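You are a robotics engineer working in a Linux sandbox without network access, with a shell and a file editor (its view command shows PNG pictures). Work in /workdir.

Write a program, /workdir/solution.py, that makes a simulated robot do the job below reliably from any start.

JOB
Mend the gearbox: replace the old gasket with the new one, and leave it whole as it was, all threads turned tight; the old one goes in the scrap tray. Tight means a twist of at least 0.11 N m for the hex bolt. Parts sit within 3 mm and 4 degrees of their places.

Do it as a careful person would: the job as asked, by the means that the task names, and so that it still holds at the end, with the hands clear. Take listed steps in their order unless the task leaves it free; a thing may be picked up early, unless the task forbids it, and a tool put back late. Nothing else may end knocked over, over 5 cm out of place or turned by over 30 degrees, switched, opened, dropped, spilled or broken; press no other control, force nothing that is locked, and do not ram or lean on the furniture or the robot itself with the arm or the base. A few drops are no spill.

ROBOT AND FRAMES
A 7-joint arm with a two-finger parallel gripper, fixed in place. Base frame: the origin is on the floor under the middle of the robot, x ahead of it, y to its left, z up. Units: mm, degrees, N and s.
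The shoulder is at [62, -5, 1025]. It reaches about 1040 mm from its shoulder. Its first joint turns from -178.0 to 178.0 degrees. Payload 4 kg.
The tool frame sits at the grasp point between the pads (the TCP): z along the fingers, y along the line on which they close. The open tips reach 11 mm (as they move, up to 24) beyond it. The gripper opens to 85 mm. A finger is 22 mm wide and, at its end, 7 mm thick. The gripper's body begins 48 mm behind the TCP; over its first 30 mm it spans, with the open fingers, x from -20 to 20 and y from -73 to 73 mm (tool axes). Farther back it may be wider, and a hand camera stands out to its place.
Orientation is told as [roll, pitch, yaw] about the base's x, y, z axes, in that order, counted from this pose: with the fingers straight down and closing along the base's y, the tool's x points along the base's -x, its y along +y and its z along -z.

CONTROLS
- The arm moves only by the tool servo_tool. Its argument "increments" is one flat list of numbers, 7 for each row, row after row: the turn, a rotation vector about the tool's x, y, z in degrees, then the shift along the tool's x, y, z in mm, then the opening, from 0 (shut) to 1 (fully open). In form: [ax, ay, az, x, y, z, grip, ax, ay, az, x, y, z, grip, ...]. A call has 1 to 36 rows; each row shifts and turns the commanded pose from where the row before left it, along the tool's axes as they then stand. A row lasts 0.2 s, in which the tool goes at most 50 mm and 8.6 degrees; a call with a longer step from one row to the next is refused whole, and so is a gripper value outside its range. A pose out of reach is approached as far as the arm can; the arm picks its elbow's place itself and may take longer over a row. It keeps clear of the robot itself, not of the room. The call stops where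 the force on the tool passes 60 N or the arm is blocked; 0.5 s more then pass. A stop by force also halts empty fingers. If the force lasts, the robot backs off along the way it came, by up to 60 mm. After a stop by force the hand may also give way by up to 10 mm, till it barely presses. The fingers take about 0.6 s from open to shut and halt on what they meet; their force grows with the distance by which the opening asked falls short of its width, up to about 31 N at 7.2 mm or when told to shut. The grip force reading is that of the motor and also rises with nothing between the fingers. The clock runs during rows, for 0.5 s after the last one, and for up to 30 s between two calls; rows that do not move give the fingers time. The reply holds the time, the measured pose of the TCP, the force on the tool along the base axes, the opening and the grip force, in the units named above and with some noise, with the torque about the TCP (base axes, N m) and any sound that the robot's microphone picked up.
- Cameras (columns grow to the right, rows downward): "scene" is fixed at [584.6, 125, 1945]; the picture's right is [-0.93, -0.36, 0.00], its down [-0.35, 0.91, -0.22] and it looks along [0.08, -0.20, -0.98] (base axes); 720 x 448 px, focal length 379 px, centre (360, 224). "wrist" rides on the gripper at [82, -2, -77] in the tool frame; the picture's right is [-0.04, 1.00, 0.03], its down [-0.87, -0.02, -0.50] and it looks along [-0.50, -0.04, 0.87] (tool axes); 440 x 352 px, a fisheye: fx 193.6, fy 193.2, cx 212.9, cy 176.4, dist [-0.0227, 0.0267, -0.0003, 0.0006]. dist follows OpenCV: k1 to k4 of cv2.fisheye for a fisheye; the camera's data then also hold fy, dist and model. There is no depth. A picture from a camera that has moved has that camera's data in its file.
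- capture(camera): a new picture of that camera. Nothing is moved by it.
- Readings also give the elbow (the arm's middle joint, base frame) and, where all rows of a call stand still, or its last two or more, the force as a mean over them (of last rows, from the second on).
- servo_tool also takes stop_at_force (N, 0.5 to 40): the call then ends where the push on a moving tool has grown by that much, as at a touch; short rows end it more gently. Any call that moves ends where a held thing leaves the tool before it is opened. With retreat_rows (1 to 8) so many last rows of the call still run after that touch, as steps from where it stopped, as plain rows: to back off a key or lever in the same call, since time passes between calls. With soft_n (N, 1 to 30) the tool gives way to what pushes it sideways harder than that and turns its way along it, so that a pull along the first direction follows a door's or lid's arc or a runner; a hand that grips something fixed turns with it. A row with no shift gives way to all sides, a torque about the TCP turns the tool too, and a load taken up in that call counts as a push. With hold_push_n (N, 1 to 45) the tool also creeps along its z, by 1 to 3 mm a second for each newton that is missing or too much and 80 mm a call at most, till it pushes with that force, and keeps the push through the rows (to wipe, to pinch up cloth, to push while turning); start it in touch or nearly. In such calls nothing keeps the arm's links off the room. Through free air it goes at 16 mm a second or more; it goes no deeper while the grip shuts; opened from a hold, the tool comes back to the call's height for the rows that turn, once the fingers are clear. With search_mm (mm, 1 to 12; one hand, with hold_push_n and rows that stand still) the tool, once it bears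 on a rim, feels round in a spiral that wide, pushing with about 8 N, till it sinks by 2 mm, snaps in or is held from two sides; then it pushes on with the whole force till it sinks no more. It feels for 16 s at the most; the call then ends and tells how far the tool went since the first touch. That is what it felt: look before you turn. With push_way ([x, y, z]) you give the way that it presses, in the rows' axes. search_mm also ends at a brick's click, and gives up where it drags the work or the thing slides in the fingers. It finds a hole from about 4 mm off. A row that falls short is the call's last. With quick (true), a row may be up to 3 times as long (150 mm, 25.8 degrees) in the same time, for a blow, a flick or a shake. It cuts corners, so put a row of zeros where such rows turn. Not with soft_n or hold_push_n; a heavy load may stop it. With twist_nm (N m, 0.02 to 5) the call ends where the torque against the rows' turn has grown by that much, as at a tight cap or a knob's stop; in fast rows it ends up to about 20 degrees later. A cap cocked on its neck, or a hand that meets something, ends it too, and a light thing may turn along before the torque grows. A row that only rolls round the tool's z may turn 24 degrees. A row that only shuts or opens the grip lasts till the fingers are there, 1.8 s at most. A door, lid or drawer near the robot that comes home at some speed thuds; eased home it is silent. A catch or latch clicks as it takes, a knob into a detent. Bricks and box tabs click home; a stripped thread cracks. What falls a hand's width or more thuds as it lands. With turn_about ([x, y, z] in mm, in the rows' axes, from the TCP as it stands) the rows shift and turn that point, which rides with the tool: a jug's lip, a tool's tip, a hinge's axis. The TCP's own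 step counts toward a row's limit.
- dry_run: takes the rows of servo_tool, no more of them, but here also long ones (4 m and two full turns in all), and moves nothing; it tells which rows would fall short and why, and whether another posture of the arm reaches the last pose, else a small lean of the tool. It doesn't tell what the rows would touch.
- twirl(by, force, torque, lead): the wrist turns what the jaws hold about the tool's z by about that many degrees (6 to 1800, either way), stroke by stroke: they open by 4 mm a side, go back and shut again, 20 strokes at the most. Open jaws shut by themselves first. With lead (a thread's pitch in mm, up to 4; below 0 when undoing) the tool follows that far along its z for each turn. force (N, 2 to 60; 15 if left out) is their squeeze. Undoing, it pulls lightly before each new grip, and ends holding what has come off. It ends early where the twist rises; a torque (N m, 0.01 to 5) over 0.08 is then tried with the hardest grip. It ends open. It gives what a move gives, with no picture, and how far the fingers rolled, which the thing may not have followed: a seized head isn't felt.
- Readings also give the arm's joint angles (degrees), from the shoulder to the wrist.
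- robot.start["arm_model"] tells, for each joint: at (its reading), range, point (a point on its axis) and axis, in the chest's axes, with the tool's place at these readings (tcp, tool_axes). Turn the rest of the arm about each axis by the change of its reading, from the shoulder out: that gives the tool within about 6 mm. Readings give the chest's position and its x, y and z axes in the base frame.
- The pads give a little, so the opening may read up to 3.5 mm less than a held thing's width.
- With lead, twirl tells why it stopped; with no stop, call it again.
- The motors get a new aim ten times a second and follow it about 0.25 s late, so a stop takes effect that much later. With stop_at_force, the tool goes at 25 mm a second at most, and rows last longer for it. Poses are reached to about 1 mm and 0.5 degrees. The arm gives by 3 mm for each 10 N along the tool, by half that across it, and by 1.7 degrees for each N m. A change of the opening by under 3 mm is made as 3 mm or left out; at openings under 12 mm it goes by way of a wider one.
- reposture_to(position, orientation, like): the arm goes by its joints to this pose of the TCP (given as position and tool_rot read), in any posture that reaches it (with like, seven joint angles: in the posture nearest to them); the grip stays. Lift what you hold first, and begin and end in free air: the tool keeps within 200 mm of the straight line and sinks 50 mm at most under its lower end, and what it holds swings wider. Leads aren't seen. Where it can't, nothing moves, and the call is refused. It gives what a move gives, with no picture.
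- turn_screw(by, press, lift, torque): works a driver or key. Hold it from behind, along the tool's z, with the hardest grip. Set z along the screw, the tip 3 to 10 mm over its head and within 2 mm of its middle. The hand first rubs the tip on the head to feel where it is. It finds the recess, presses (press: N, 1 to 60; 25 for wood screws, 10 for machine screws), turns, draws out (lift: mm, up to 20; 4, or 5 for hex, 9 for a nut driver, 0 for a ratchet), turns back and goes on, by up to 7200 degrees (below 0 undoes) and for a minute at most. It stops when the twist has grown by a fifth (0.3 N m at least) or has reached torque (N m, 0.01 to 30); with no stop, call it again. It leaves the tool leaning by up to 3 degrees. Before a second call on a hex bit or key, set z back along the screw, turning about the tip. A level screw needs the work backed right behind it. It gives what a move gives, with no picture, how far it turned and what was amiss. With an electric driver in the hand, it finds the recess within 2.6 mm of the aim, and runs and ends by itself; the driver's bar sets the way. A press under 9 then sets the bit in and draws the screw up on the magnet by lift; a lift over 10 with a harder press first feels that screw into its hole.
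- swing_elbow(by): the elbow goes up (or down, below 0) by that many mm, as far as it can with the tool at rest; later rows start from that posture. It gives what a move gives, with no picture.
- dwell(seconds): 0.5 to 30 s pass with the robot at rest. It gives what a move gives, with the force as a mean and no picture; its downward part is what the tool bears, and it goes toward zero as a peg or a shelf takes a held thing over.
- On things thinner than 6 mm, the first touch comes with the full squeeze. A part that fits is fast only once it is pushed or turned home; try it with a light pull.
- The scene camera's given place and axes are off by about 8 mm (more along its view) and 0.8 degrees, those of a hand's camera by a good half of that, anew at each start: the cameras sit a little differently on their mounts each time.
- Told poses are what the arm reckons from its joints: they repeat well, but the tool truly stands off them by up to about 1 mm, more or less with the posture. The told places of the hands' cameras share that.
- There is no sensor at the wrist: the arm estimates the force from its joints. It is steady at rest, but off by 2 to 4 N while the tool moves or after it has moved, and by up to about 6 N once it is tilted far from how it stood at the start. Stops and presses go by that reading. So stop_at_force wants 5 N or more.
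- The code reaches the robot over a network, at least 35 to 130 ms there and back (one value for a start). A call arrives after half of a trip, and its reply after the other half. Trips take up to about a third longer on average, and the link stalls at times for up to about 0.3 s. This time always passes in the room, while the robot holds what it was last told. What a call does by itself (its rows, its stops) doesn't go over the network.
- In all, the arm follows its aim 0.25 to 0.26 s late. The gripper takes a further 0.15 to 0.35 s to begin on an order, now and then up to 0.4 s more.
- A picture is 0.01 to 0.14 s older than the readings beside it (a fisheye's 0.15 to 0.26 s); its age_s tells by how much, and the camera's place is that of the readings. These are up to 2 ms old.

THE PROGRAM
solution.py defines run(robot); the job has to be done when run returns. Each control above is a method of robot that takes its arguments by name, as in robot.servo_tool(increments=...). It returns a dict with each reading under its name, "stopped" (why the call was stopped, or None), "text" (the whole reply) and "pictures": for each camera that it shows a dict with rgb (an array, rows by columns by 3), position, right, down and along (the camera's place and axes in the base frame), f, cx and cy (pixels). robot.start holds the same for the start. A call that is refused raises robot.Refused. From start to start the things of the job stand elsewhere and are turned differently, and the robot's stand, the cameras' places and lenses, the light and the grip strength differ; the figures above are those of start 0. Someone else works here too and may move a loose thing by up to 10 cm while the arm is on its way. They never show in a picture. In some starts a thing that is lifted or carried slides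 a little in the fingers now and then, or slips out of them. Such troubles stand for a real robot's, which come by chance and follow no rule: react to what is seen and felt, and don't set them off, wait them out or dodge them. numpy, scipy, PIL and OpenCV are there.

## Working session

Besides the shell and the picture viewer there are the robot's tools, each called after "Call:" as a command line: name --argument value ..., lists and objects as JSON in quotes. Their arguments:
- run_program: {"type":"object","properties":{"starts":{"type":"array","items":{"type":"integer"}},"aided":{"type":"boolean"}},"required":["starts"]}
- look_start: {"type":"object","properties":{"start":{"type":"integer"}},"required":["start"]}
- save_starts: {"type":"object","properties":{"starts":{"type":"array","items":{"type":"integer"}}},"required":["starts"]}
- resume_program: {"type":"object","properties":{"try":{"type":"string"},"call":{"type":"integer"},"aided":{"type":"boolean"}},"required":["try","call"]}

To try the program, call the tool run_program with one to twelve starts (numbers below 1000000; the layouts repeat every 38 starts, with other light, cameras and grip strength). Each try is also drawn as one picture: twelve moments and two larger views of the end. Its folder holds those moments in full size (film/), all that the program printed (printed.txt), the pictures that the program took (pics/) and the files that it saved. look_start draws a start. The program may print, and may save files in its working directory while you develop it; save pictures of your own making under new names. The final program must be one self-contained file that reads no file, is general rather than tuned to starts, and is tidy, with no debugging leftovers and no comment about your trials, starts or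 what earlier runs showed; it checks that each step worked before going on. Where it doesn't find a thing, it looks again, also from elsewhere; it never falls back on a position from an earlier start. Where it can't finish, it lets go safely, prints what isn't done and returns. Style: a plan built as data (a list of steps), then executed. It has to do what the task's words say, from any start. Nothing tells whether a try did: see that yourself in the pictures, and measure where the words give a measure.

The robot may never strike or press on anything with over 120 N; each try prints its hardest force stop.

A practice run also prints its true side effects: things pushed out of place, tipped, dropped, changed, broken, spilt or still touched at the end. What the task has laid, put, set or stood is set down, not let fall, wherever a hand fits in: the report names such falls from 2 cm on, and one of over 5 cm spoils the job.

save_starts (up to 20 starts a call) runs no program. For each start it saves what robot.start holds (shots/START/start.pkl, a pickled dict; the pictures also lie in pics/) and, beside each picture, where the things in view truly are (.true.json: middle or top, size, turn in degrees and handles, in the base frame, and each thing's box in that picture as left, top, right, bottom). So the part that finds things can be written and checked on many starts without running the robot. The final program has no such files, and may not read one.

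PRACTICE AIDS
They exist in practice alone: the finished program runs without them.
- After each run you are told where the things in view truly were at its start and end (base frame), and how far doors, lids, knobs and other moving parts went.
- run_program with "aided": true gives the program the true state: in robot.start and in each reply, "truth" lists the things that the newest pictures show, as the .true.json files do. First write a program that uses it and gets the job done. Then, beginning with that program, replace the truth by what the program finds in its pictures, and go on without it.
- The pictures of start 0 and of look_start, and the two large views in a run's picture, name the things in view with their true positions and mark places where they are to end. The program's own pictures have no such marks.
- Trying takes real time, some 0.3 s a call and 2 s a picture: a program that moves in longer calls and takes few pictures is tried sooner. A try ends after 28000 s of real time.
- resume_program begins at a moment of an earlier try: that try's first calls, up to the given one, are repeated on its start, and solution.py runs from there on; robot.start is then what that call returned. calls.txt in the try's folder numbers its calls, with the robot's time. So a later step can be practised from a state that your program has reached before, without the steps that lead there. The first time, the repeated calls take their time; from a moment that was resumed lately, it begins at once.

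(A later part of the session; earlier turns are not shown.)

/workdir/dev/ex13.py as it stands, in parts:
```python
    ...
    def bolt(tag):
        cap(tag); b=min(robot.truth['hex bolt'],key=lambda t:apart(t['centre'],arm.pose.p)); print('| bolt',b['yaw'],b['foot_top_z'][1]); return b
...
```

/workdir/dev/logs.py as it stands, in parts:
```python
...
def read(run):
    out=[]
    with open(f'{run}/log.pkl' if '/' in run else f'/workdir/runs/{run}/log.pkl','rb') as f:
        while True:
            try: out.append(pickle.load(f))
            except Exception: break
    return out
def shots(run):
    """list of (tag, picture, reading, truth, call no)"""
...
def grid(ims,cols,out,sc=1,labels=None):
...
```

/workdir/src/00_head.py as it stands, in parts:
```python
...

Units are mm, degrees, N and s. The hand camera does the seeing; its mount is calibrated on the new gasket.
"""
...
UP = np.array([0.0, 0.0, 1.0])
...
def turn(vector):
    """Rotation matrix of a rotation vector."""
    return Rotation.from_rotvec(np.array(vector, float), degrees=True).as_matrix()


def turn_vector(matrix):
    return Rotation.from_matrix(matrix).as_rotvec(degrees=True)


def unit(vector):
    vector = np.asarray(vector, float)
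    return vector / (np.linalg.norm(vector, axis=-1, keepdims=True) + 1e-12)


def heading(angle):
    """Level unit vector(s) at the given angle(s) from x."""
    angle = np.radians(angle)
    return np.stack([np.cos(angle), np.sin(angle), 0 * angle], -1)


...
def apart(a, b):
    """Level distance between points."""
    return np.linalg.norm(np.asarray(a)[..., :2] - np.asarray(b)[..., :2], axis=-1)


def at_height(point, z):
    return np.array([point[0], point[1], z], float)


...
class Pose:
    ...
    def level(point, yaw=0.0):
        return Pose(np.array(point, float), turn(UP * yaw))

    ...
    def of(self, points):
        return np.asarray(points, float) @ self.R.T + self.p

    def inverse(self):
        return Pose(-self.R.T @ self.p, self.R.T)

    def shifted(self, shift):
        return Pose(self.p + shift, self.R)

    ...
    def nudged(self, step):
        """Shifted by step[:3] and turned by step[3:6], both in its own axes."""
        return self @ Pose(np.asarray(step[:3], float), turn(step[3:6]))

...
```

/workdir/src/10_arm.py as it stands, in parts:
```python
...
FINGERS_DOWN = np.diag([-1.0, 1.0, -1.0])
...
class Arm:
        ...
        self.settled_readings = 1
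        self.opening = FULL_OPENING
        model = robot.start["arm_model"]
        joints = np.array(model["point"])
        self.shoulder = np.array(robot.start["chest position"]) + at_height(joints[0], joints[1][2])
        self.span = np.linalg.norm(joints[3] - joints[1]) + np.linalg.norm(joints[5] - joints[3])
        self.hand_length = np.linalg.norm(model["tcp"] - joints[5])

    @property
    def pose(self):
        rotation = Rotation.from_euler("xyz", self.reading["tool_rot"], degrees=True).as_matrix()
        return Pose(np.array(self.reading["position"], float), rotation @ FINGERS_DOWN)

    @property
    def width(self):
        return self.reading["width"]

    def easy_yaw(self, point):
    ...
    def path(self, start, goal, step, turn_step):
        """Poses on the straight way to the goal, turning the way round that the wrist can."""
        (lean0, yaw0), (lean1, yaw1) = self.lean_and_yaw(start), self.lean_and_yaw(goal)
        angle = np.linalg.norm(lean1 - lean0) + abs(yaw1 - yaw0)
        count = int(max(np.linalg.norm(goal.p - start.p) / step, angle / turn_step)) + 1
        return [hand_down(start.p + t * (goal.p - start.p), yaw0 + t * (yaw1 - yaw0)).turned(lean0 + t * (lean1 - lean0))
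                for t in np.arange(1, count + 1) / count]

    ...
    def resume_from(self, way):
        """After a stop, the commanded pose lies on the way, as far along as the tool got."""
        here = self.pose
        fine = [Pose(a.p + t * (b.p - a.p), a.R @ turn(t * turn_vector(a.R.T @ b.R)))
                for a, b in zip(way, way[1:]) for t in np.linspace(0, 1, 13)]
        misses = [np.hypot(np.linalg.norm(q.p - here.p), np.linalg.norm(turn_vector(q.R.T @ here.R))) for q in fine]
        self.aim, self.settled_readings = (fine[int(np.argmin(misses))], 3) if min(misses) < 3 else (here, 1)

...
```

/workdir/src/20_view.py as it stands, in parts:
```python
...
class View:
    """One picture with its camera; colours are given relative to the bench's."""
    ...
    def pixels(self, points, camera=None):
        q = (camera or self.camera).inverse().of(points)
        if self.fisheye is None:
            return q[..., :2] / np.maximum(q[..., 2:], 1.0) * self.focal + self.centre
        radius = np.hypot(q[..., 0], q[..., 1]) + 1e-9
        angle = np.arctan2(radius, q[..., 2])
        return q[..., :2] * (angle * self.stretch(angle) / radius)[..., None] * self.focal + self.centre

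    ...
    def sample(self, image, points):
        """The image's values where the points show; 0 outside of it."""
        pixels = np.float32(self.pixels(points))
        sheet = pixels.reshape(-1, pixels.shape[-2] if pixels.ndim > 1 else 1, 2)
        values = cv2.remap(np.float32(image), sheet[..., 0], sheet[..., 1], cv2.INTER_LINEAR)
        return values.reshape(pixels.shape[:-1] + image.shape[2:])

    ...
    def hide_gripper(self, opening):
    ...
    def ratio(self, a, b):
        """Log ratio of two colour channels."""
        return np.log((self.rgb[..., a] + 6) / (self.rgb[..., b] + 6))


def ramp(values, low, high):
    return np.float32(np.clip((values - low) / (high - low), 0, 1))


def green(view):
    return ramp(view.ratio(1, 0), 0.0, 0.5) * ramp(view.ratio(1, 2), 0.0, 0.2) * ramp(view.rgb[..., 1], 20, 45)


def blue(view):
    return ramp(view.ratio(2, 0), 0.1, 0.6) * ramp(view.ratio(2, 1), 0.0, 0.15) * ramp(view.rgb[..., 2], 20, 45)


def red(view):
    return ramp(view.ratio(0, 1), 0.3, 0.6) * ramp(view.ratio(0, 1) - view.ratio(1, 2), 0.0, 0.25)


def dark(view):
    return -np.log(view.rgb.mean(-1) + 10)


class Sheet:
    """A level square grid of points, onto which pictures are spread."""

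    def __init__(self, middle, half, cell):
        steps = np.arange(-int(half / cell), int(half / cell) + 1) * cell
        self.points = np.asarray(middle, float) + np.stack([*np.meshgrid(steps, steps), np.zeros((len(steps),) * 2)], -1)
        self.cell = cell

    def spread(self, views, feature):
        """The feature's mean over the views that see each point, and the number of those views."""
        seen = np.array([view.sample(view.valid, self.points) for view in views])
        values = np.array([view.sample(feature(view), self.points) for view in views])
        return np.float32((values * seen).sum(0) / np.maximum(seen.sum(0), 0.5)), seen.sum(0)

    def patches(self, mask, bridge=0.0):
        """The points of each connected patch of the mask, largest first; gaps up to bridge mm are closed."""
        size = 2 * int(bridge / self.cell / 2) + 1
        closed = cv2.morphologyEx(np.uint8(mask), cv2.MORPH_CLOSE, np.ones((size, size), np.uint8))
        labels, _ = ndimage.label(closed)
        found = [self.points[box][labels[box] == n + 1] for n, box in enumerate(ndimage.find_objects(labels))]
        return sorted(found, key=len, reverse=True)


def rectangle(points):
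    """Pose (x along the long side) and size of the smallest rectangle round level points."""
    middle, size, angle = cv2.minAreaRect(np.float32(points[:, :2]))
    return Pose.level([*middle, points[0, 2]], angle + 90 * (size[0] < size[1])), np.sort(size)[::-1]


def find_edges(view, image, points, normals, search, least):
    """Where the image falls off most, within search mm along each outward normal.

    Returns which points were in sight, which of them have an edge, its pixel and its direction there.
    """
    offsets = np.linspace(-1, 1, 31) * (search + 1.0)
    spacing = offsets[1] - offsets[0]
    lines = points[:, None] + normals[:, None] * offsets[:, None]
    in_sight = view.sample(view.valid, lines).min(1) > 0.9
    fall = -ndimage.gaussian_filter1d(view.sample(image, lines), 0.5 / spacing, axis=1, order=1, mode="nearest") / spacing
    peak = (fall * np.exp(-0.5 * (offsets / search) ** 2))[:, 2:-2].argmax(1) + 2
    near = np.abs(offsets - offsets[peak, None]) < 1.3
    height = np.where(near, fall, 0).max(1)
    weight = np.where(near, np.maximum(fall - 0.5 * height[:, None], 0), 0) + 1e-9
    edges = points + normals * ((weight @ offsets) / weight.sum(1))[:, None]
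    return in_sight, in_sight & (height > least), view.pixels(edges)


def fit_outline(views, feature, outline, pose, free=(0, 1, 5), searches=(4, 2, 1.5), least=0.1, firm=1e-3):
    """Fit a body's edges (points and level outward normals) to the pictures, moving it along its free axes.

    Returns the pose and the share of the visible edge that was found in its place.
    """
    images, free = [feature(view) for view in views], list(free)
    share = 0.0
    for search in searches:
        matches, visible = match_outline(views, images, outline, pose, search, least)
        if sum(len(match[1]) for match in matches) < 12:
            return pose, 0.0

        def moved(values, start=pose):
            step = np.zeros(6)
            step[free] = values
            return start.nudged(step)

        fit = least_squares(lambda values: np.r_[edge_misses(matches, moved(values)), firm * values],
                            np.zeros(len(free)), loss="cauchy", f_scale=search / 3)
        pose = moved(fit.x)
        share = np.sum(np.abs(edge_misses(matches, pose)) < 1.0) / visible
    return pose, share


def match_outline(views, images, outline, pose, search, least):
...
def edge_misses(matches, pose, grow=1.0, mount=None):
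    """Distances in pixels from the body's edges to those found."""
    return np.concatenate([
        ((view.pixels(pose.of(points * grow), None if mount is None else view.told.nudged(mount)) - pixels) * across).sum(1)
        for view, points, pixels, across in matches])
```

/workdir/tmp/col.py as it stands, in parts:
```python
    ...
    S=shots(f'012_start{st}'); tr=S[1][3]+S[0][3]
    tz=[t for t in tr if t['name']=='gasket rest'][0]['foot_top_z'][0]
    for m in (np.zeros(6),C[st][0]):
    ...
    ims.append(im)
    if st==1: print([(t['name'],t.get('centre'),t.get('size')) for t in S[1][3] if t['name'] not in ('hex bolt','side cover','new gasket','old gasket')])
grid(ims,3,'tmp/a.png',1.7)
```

View /workdir/tmp/a.png

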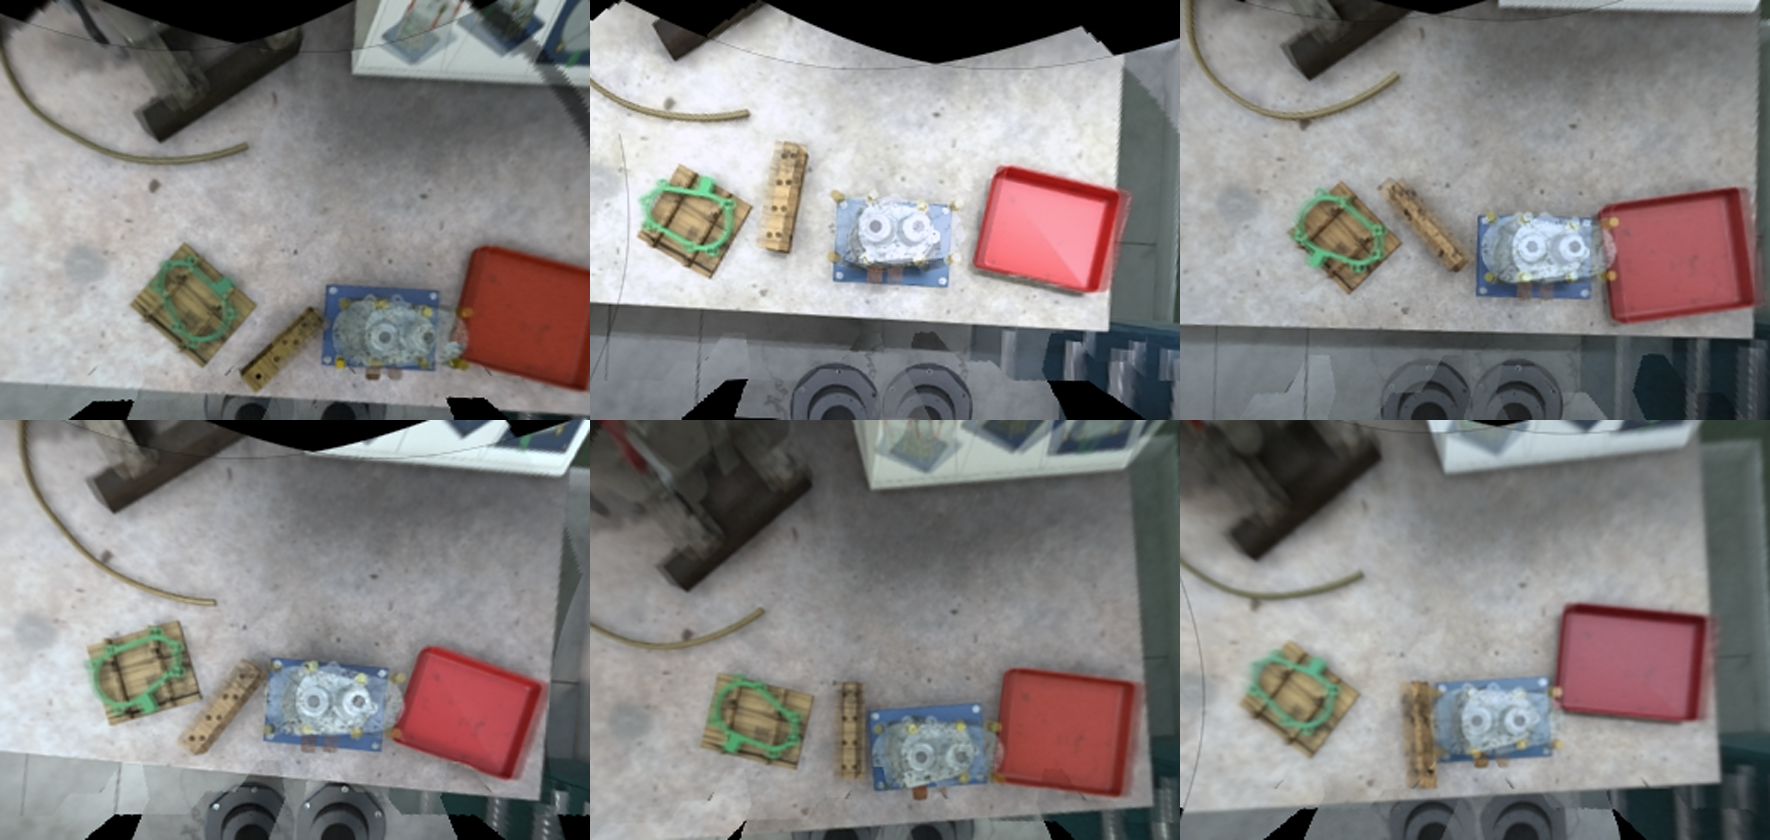

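```bash
cd /workdir && python3 - <<'E'
s=open('src/20_view.py').read()
a=s.index('def green(view)'); b=s.index('class Sheet')
s=s[:a]+'''def green(view):
    return (view.rgb[..., 1] - view.rgb[..., 0] - np.maximum(view.rgb[..., 2] - view.rgb[..., 1] - 10, 0)) / 60


def blue(view):
    return (view.rgb[..., 2] - np.maximum(view.rgb[..., 0], view.rgb[..., 1])) / 30


def red(view):
    return np.minimum(view.ratio(0, 1), 2 * (view.ratio(0, 1) - view.ratio(1, 2)))


def rusty(view):
    return 2 * np.clip(view.ratio(0, 2), -0.1, 0.5) - 3 * np.maximum(view.ratio(0, 1) - 0.45, 0)


def brassy(view):
    return ramp(view.ratio(1, 2), 0.25, 0.8) * (1 - ramp(view.ratio(0, 1), 0.6, 0.9))


def dark(view):
    return -np.sqrt(view.rgb.mean(-1) / 25)


'''+s[b:]
s=s.replace("least=0.1, firm=1e-3","least=0.05, firm=1e-3")
s=s.replace("    Returns which points were in sight, which of them have an edge, its pixel and its direction there.","    Returns which points were in sight, which of them have an edge, and its pixel.")
s=s.replace('''def rectangle(points):''','''def search_outline(views, feature, outline, sheet, yaws=(0.0,)):
    """The pose on the sheet where a flat body's edges show best, and how well they do, from 0 to 1."""
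    falls, count = 0.0, 0.0
    for view in views:
        image = cv2.GaussianBlur(view.sample(feature(view), sheet.points), (0, 0), 1.5 / sheet.cell)
        seen = cv2.erode(view.sample(view.valid, sheet.points), np.ones((5, 5)))
        fall = -np.array(np.gradient(image, sheet.cell)[::-1])
        falls, count = falls + seen * fall / (np.linalg.norm(fall, axis=0) + 0.05), count + seen
    falls = np.float32(falls / np.maximum(count, 1.0))
    points, normals = outline
    half = int(apart(points, np.zeros(3)).max() / sheet.cell) + 1
    best = None, -1.0
    for yaw in yaws:
        spin = turn(UP * yaw).T
        columns, rows = np.int32(np.round(points @ spin / sheet.cell))[:, :2].T + half
        score = 0.0
        for fall, part in zip(falls, (normals @ spin).T):
            template = np.zeros((2 * half + 1,) * 2, np.float32)
            np.add.at(template, (rows, columns), part / len(points))
            score = score + cv2.filter2D(fall, -1, template, borderType=cv2.BORDER_CONSTANT)
        if score.max() > best[1]:
            best = Pose.level(sheet.points.reshape(-1, 3)[score.argmax()], yaw), score.max()
    return best


def rectangle(points):''')
open('src/20_view.py','w').write(s)
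E
cat > src/30_shapes.py <<'E'
# ---------------------------------------------------------------- the parts' shapes
# Gearbox, cover and gaskets share one frame: on the gasket's upper face, x toward the small end, the tab toward -y.
# A bolt's frame is at its tip, z toward the head. All lengths are multiplied by the size that is measured.

BOLT_HOLES = np.array([[-56.76, 41.16, 0], [58.1, -36.22, 0], [58.1, 36.22, 0], [-56.76, -41.16, 0]])  # crosswise
PIN_HOLES = np.array([[-19.63, 47.27, 0], [75.13, 0, 0]])
BAND_WIDTH, TAB_WIDTH, GASKET_THICKNESS = 7.9, 22.8, 1.5
HOUSING_HEIGHT, PLATE_TOP, PLATE_HALVES = 53.5, -48.0, (98.7, 70.1)
COVER_HEIGHT, BOSS, BOSS_WIDTH, SEAL_RADIUS = 21.5, np.array([1.2, 0, 40.3]), 40.0, 8.3
BOLT_LENGTH, HEAD_WIDTH, TIGHT_TIP, THREAD_DEPTH, PITCH = 42.0, 13.0, -9.6, 7.0, 1.25


def gasket_distance(points):
    """Signed distance to the gasket's edge: an egg-shaped band with a tab and six eyes."""
    x, y = points[..., 0], points[..., 1]
    big, small, slope = -24.53, 38.73, 0.1766
    core = np.clip(x - np.abs(y) * slope / np.sqrt(1 - slope ** 2), big, small)
    egg = np.hypot(x - core, y) - 48.68 + slope * (core - big)
    across, along = np.abs(x + 9.68) - 4.5, np.abs(y + 51.45) - 14.55
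    tab = np.hypot(np.maximum(across, 0), np.maximum(along, 0)) + np.minimum(np.maximum(across, along), 0) - 6.9
    to_hole = apart(points[..., None, :], np.r_[BOLT_HOLES, PIN_HOLES]).min(-1)
    band = np.maximum(np.minimum(egg, tab), -egg - BAND_WIDTH)
    return np.maximum(np.minimum(band, to_hole - 9.2), 4.1 - to_hole)


def gasket_outline(size):
    points = Sheet(np.zeros(3), 95, 1.5).points.reshape(-1, 3)
    points = points[np.abs(gasket_distance(points)) < 0.5]
    normals = unit(np.stack([gasket_distance(points + e) - gasket_distance(points - e) for e in 0.05 * np.eye(3)], -1))
    return size * (points - normals * gasket_distance(points)[:, None]), normals


def circle(middle, radius):
    normals = heading(np.linspace(0, 360, int(4 * radius), endpoint=False))
    return middle + radius * normals, normals


def joined(outlines, size):
    points, normals = zip(*outlines)
    return size * np.concatenate(points), np.concatenate(normals)


def cover_outline(size):
    """The dark spots of the cover: its shaft seal and its empty bolt holes."""
    return joined([circle(BOSS, SEAL_RADIUS)] + [circle(hole + UP * COVER_HEIGHT, 3.8) for hole in BOLT_HOLES], size)


def plate_outline(size):
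    sides = []
    for quarter in range(4):
        normal, out, half = heading(90 * quarter), PLATE_HALVES[quarter % 2], PLATE_HALVES[1 - quarter % 2] - 15
        points = at_height(BOSS, PLATE_TOP) + normal * out + np.outer(np.linspace(-half, half, 40), np.cross(UP, normal))
        sides.append((points, np.tile(normal, (40, 1))))
    return joined(sides, size)


def bolt_core(size):
    """The middles of balls of 3 mm radius that fill a bolt."""
    shank = np.outer(np.linspace(2.5, 39, 14), UP)
    head = [UP * z + radius * heading(np.arange(0, 360, 45)) for z, radius in ((33.5, 4.7), (39.3, 4.2))]
    return size * np.concatenate([shank, *head])


def fit_bolt(views, size, pose, free, firm=1e-3):
    """Fit a bolt's silhouette to the brass in the pictures; returns the pose and the share of it that is brass."""
    core, free, windows = bolt_core(size), list(free), []
    for view in views:
        near = np.zeros(view.valid.shape, np.uint8)
        width = int(2 * 14 * view.focal[0] / np.linalg.norm(pose.of(core[-1]) - view.camera.p))
        cv2.polylines(near, [np.int32(np.clip(view.pixels(pose.of(core)), -2000, 2000))], False, 1, width)
        rows, columns = np.nonzero(near * view.valid * (view.raw.min(-1) < 215))
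        windows.append((view.camera.p, view.rays(np.c_[columns, rows]), brassy(view)[rows, columns]))
    brass = np.concatenate([window[2] for window in windows])

    def silhouette(values, blur):
        shares = []
        for eye, rays, _ in windows:
            balls = pose.freed(free, values).of(core) - eye
            gap = np.sqrt(np.maximum((balls ** 2).sum(1) - (rays @ balls.T) ** 2, 0)).min(1) - 3 * size
            shares.append(0.5 - 0.5 * np.tanh(gap / blur))
        return np.concatenate(shares)

    values = np.zeros(len(free))
    for blur in (3.0, 1.0):
        values = least_squares(lambda v: np.r_[silhouette(v, blur) - brass, firm * v], values, max_nfev=20).x
    inside = silhouette(values, 1.0) > 0.7
    return pose.freed(free, values), brass[inside].sum() / max(inside.sum(), 20)


E
python3 - <<'E'
s=open('/workdir/src/00_head.py').read()
s=s.replace('''    @property
    def yaw(self):''','''    def freed(self, axes, values):
        """Nudged along only some of those six axes."""
        step = np.zeros(6)
        step[list(axes)] = values
        return self.nudged(step)

    def gap(self, other):
        """The distance to another pose, a degree counting as a millimetre."""
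        return np.hypot(np.linalg.norm(other.p - self.p), np.linalg.norm(turn_vector(self.R.T @ other.R)))

    @property
    def yaw(self):''')
open('/workdir/src/00_head.py','w').write(s)
s=open('/workdir/src/10_arm.py').read()
s=s.replace("misses = [np.hypot(np.linalg.norm(q.p - here.p), np.linalg.norm(turn_vector(q.R.T @ here.R))) for q in fine]","misses = [here.gap(pose) for pose in fine]")
open('/workdir/src/10_arm.py','w').write(s)
s=open('/workdir/src/20_view.py').read()
a=s.index("\n        def moved(values"); b=s.index("        share = np.sum(np.abs")
s=s[:a]+'''        fit = least_squares(lambda values: np.r_[edge_misses(matches, pose.freed(free, values)), firm * values],
                            np.zeros(len(free)), loss="cauchy", f_scale=search / 3, max_nfev=30)
        pose = pose.freed(free, fit.x)
'''+s[b:]
s=s.replace("images, free = [feature(view) for view in views], list(free)\n    share = 0.0","images, share = [feature(view) for view in views], 0.0")
open('/workdir/src/20_view.py','w').write(s)
E
cat > dev/env.py <<'E'
import sys,time,glob; sys.path.insert(0,'/workdir/dev')
from logs import *
for f in sorted(glob.glob('/workdir/src/*.py')): exec(open(f).read())
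np.set_printoptions(precision=2,suppress=True,linewidth=170)
def handof(rd): return Pose(np.array(rd['position']),Rotation.from_euler('xyz',rd['tool_rot'],degrees=True).as_matrix()@FINGERS_DOWN)
def mk(pic,rd,**k):
    v=View(pic,handof(rd),**k); v.hide_gripper(rd['width']); return v
def draw(v,pts,sc=2,img=None):
    im=np.uint8(np.clip(v.rgb if img is None else np.dstack([img]*3),0,255)*(0.6+0.4*v.valid[...,None])); im=cv2.resize(im,None,fx=sc,fy=sc,interpolation=cv2.INTER_CUBIC)
    for p in (v.pixels(pts)+.5)*sc-.5:
        if 0<=p[0]<im.shape[1]-1 and 0<=p[1]<im.shape[0]-1: im[int(round(p[1])),int(round(p[0]))]=(255,0,255)
    return im
def tget(tr,n): return [t for t in tr if t['name']==n]
E
cat > tmp/t1.py <<'E'
exec(open('/workdir/dev/env.py').read())
S=shots('018_start0'); white=np.array([175,160,150.]); white=np.median(S[0][1]['rgb'][20:80,150:290].reshape(-1,3),0)
O=gasket_outline(1.0); print(len(O[0]))
# calibrate start 0 from the truth
M=[]
for tag,p,rd,tr,n in S:
    if tag in('new','grip','held','left','check'):
        t=tget(tr,'new gasket')[0]; P=Pose.level(t['centre'],t['yaw']).nudged([-5.5,8.3,.75,0,0,0]); v=mk(p,rd,white=white)
        q,sh=fit_outline([v],green,O,P,free=range(6),searches=(6,4,2,1.5),firm=.1)
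        M.append((match_outline([v],[green(v)],O,q,1.5,.05)[0],P)); print(tag,round(sh,2))
f=least_squares(lambda x:np.concatenate([edge_misses(m,P.freed((0,1,2,5),x[7+4*i:11+4*i]),1+x[6]/100,x[:6]) for i,(m,P) in enumerate(M)]+[x[7:]*5]),np.zeros(7+4*len(M)),loss='soft_l1'); m=f.x[:6]; s=1+f.x[6]/100; print(m,s)
pickle.dump((m,s,white),open('tmp/cal0.pkl','wb')); O=gasket_outline(s); ims=[]
for tag,p,rd,tr,n in S[:4]:
    v=mk(p,rd,white=white,mount=m)
    if tag=='parked':
        t=tget(tr,'side cover')[0]; P=Pose.level([*t['centre'][:2],t['foot_top_z'][0]],t['yaw']).nudged([-5.75,-3.2,0,0,0,0])
        q,sh=fit_outline([v],dark,cover_outline(s),P); print(tag,sh,(P.inverse()@q).p,q.yaw); ims.append(draw(v,q.of(cover_outline(s)[0])))
    else:
        t=tget(tr,'old gasket')[0]; P=Pose.level(t['centre'],t['yaw']).nudged([-5.5,8.3,.75,0,0,0]); t0=time.time()
        q,sc=search_outline([v],rusty,O,Sheet(P.p+[30,20,0],220,2),range(0,360,4)); t1=time.time()
        q,sh=fit_outline([v],rusty,O,q,free=(0,1,2,5)); print(tag,sc,sh,(P.inverse()@q).p,q.yaw,t1-t0,time.time()-t1); ims.append(draw(v,q.of(O[0]),img=rusty(v)*150+60))
for tag,p,rd,tr,n in shots('013_start0'):
    v=mk(p,rd,white=white,mount=m); t=tget(tr,'side cover')[0]; P=Pose.level(np.array(t['centre'])-[0,0,20],t['yaw']).nudged([-5.75,-3.2,0,0,0,0])
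    q,sh=fit_outline([v],dark,cover_outline(s),P,free=range(6),firm=.2); print(tag,round(sh,2),(P.inverse()@q).p,round(q.yaw,1),t['yaw'],round(q.tilt,1),t['tilt'])
ims.append(draw(v,q.of(cover_outline(s)[0])))
for tag,p,rd,tr,n in shots('014_start0')[:11]:
    v=mk(p,rd,white=white,mount=m); t=min(tget(tr,'hex bolt'),key=lambda t:apart(t['centre'],v.hand.p)); P=Pose.level(np.array(t['centre'])-[0,0,21],155); t0=time.time()
    q,sh=fit_bolt([v],s,P.shifted([3,2,0]),(0,1)); q2,sh2=fit_bolt([v],s,P,(0,1,2,4),firm=.3); print(tag,round(sh,2),(P.inverse()@q).p,'|',(P.inverse()@q2).p,round(q2.tilt,1),round(time.time()-t0,2))
    if n==8: ims.append(draw(v,q.of(bolt_core(s)),img=brassy(v)*200+40))
grid(ims,3,'tmp/a.png',.7)
E
python3 tmp/t1.py
```

```text
473
new 1.0
grip 0.99
held 0.99
left 0.99
check 0.99
[ 0.6  -3.61 -4.66  0.27  0.59 -0.52] 1.018033297298773
parked 1.0 [-1.72 -0.3   0.  ] -85.16084194919729
old 0.6401446 0.8456659619450317 [-1.82  0.44 -2.09] -85.26301417979244 0.3280982971191406 0.01545858383178711
oldheld 0.54812956 0.6876456876456877 [-1.05  0.2   0.35] -84.58360967100519 0.32633042335510254 0.015314579010009766
oldbench 0.70230055 0.985200845665962 [-1.16  0.21 -0.76] -84.62042496791058 0.31751251220703125 0.014020442962646484
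above (0, 0, 0) 0.9 [-1.29 -0.4   0.72] -85.7 -85.0 0.8 0
down 0.9 [-0.78 -0.49 -0.  ] -85.3 -85.0 1.0 0
above (1.5, 0, 0) 0.87 [-0.86  0.11 -0.1 ] -85.5 -85.0 0.9 1
down 0.87 [-0.54 -0.23 -0.2 ] -85.5 -85.0 1.0 0
above (0, -2.5, 0) 0.86 [-1.17 -1.04 -0.12] -85.6 -85.0 2.4 2
down 0.87 [-1.08 -0.67 -0.11] -85.4 -85.0 1.0 0
above (3, 2, 0) 0.89 [-1.58  0.37 -0.23] -85.5 -85.0 0.8 1
down 0.89 [-0.99  1.01 -0.32] -85.8 -85.0 1.1 2
searched 0.83 [-0.5   0.39  0.01] -85.6 -85.0 0.4 1
above (0, 0, 1.5) 0.89 [-1.16 -0.55 -0.01] -84.4 -84.0 0.8 1
down 0.87 [-0.56 -0.66  0.54] -85.3 -85.0 0.9 1
above (0, 0, -3) 0.86 [-0.44 -0.25  0.18] -89.8 -90.0 1.0 1
down 0.9 [-0.47  1.49  0.32] -90.1 -90.0 3.1 4
searched 0.86 [-1.48 -0.4  -0.19] -85.4 -85.0 0.9 0
final 0.9 [-0.68 -0.61  0.17] -85.2 -85.0 0.9 0
stand 0.68 [ 0.18 -1.47  0.  ] | [-2.36 -1.52  2.33] 2.2 0.09
held 0.74 [-0.62 -1.6   0.  ] | [-3.91 -1.76  2.3 ] 4.7 0.08
above 0.96 [ 1.74 -1.44  0.  ] | [-3.68 -1.49  5.58] 2.5 0.09
down 0.74 [ 0.31 -1.15  0.  ] | [ 8.41 -1.06  3.12] 15.7 0.1
left 0.77 [-0.53 -1.35  0.  ] | [ 6.41 -1.32 -1.04] 9.7 0.08
stand 0.68 [-0.32 -0.85  0.  ] | [-1.34 -0.85  1.14] 0.5 0.09
held 0.75 [ 0.48 -2.26  0.  ] | [ 0.6  -2.64 -2.12] 7.3 0.09
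above 0.97 [-1.27 -1.29  0.  ] | [-2.59 -1.27  1.07] 0.8 0.08
down 0.73 [-0.01 -0.55  0.  ] | [ 8.89 -0.56  2.26] 15.9 0.09
left 0.77 [-0.22 -1.05  0.  ] | [ 6.21 -1.04 -0.15] 9.7 0.08
stand 0.68 [ 0.04 -1.39  0.  ] | [-0.83 -1.4   0.75] 0.8 0.1
```

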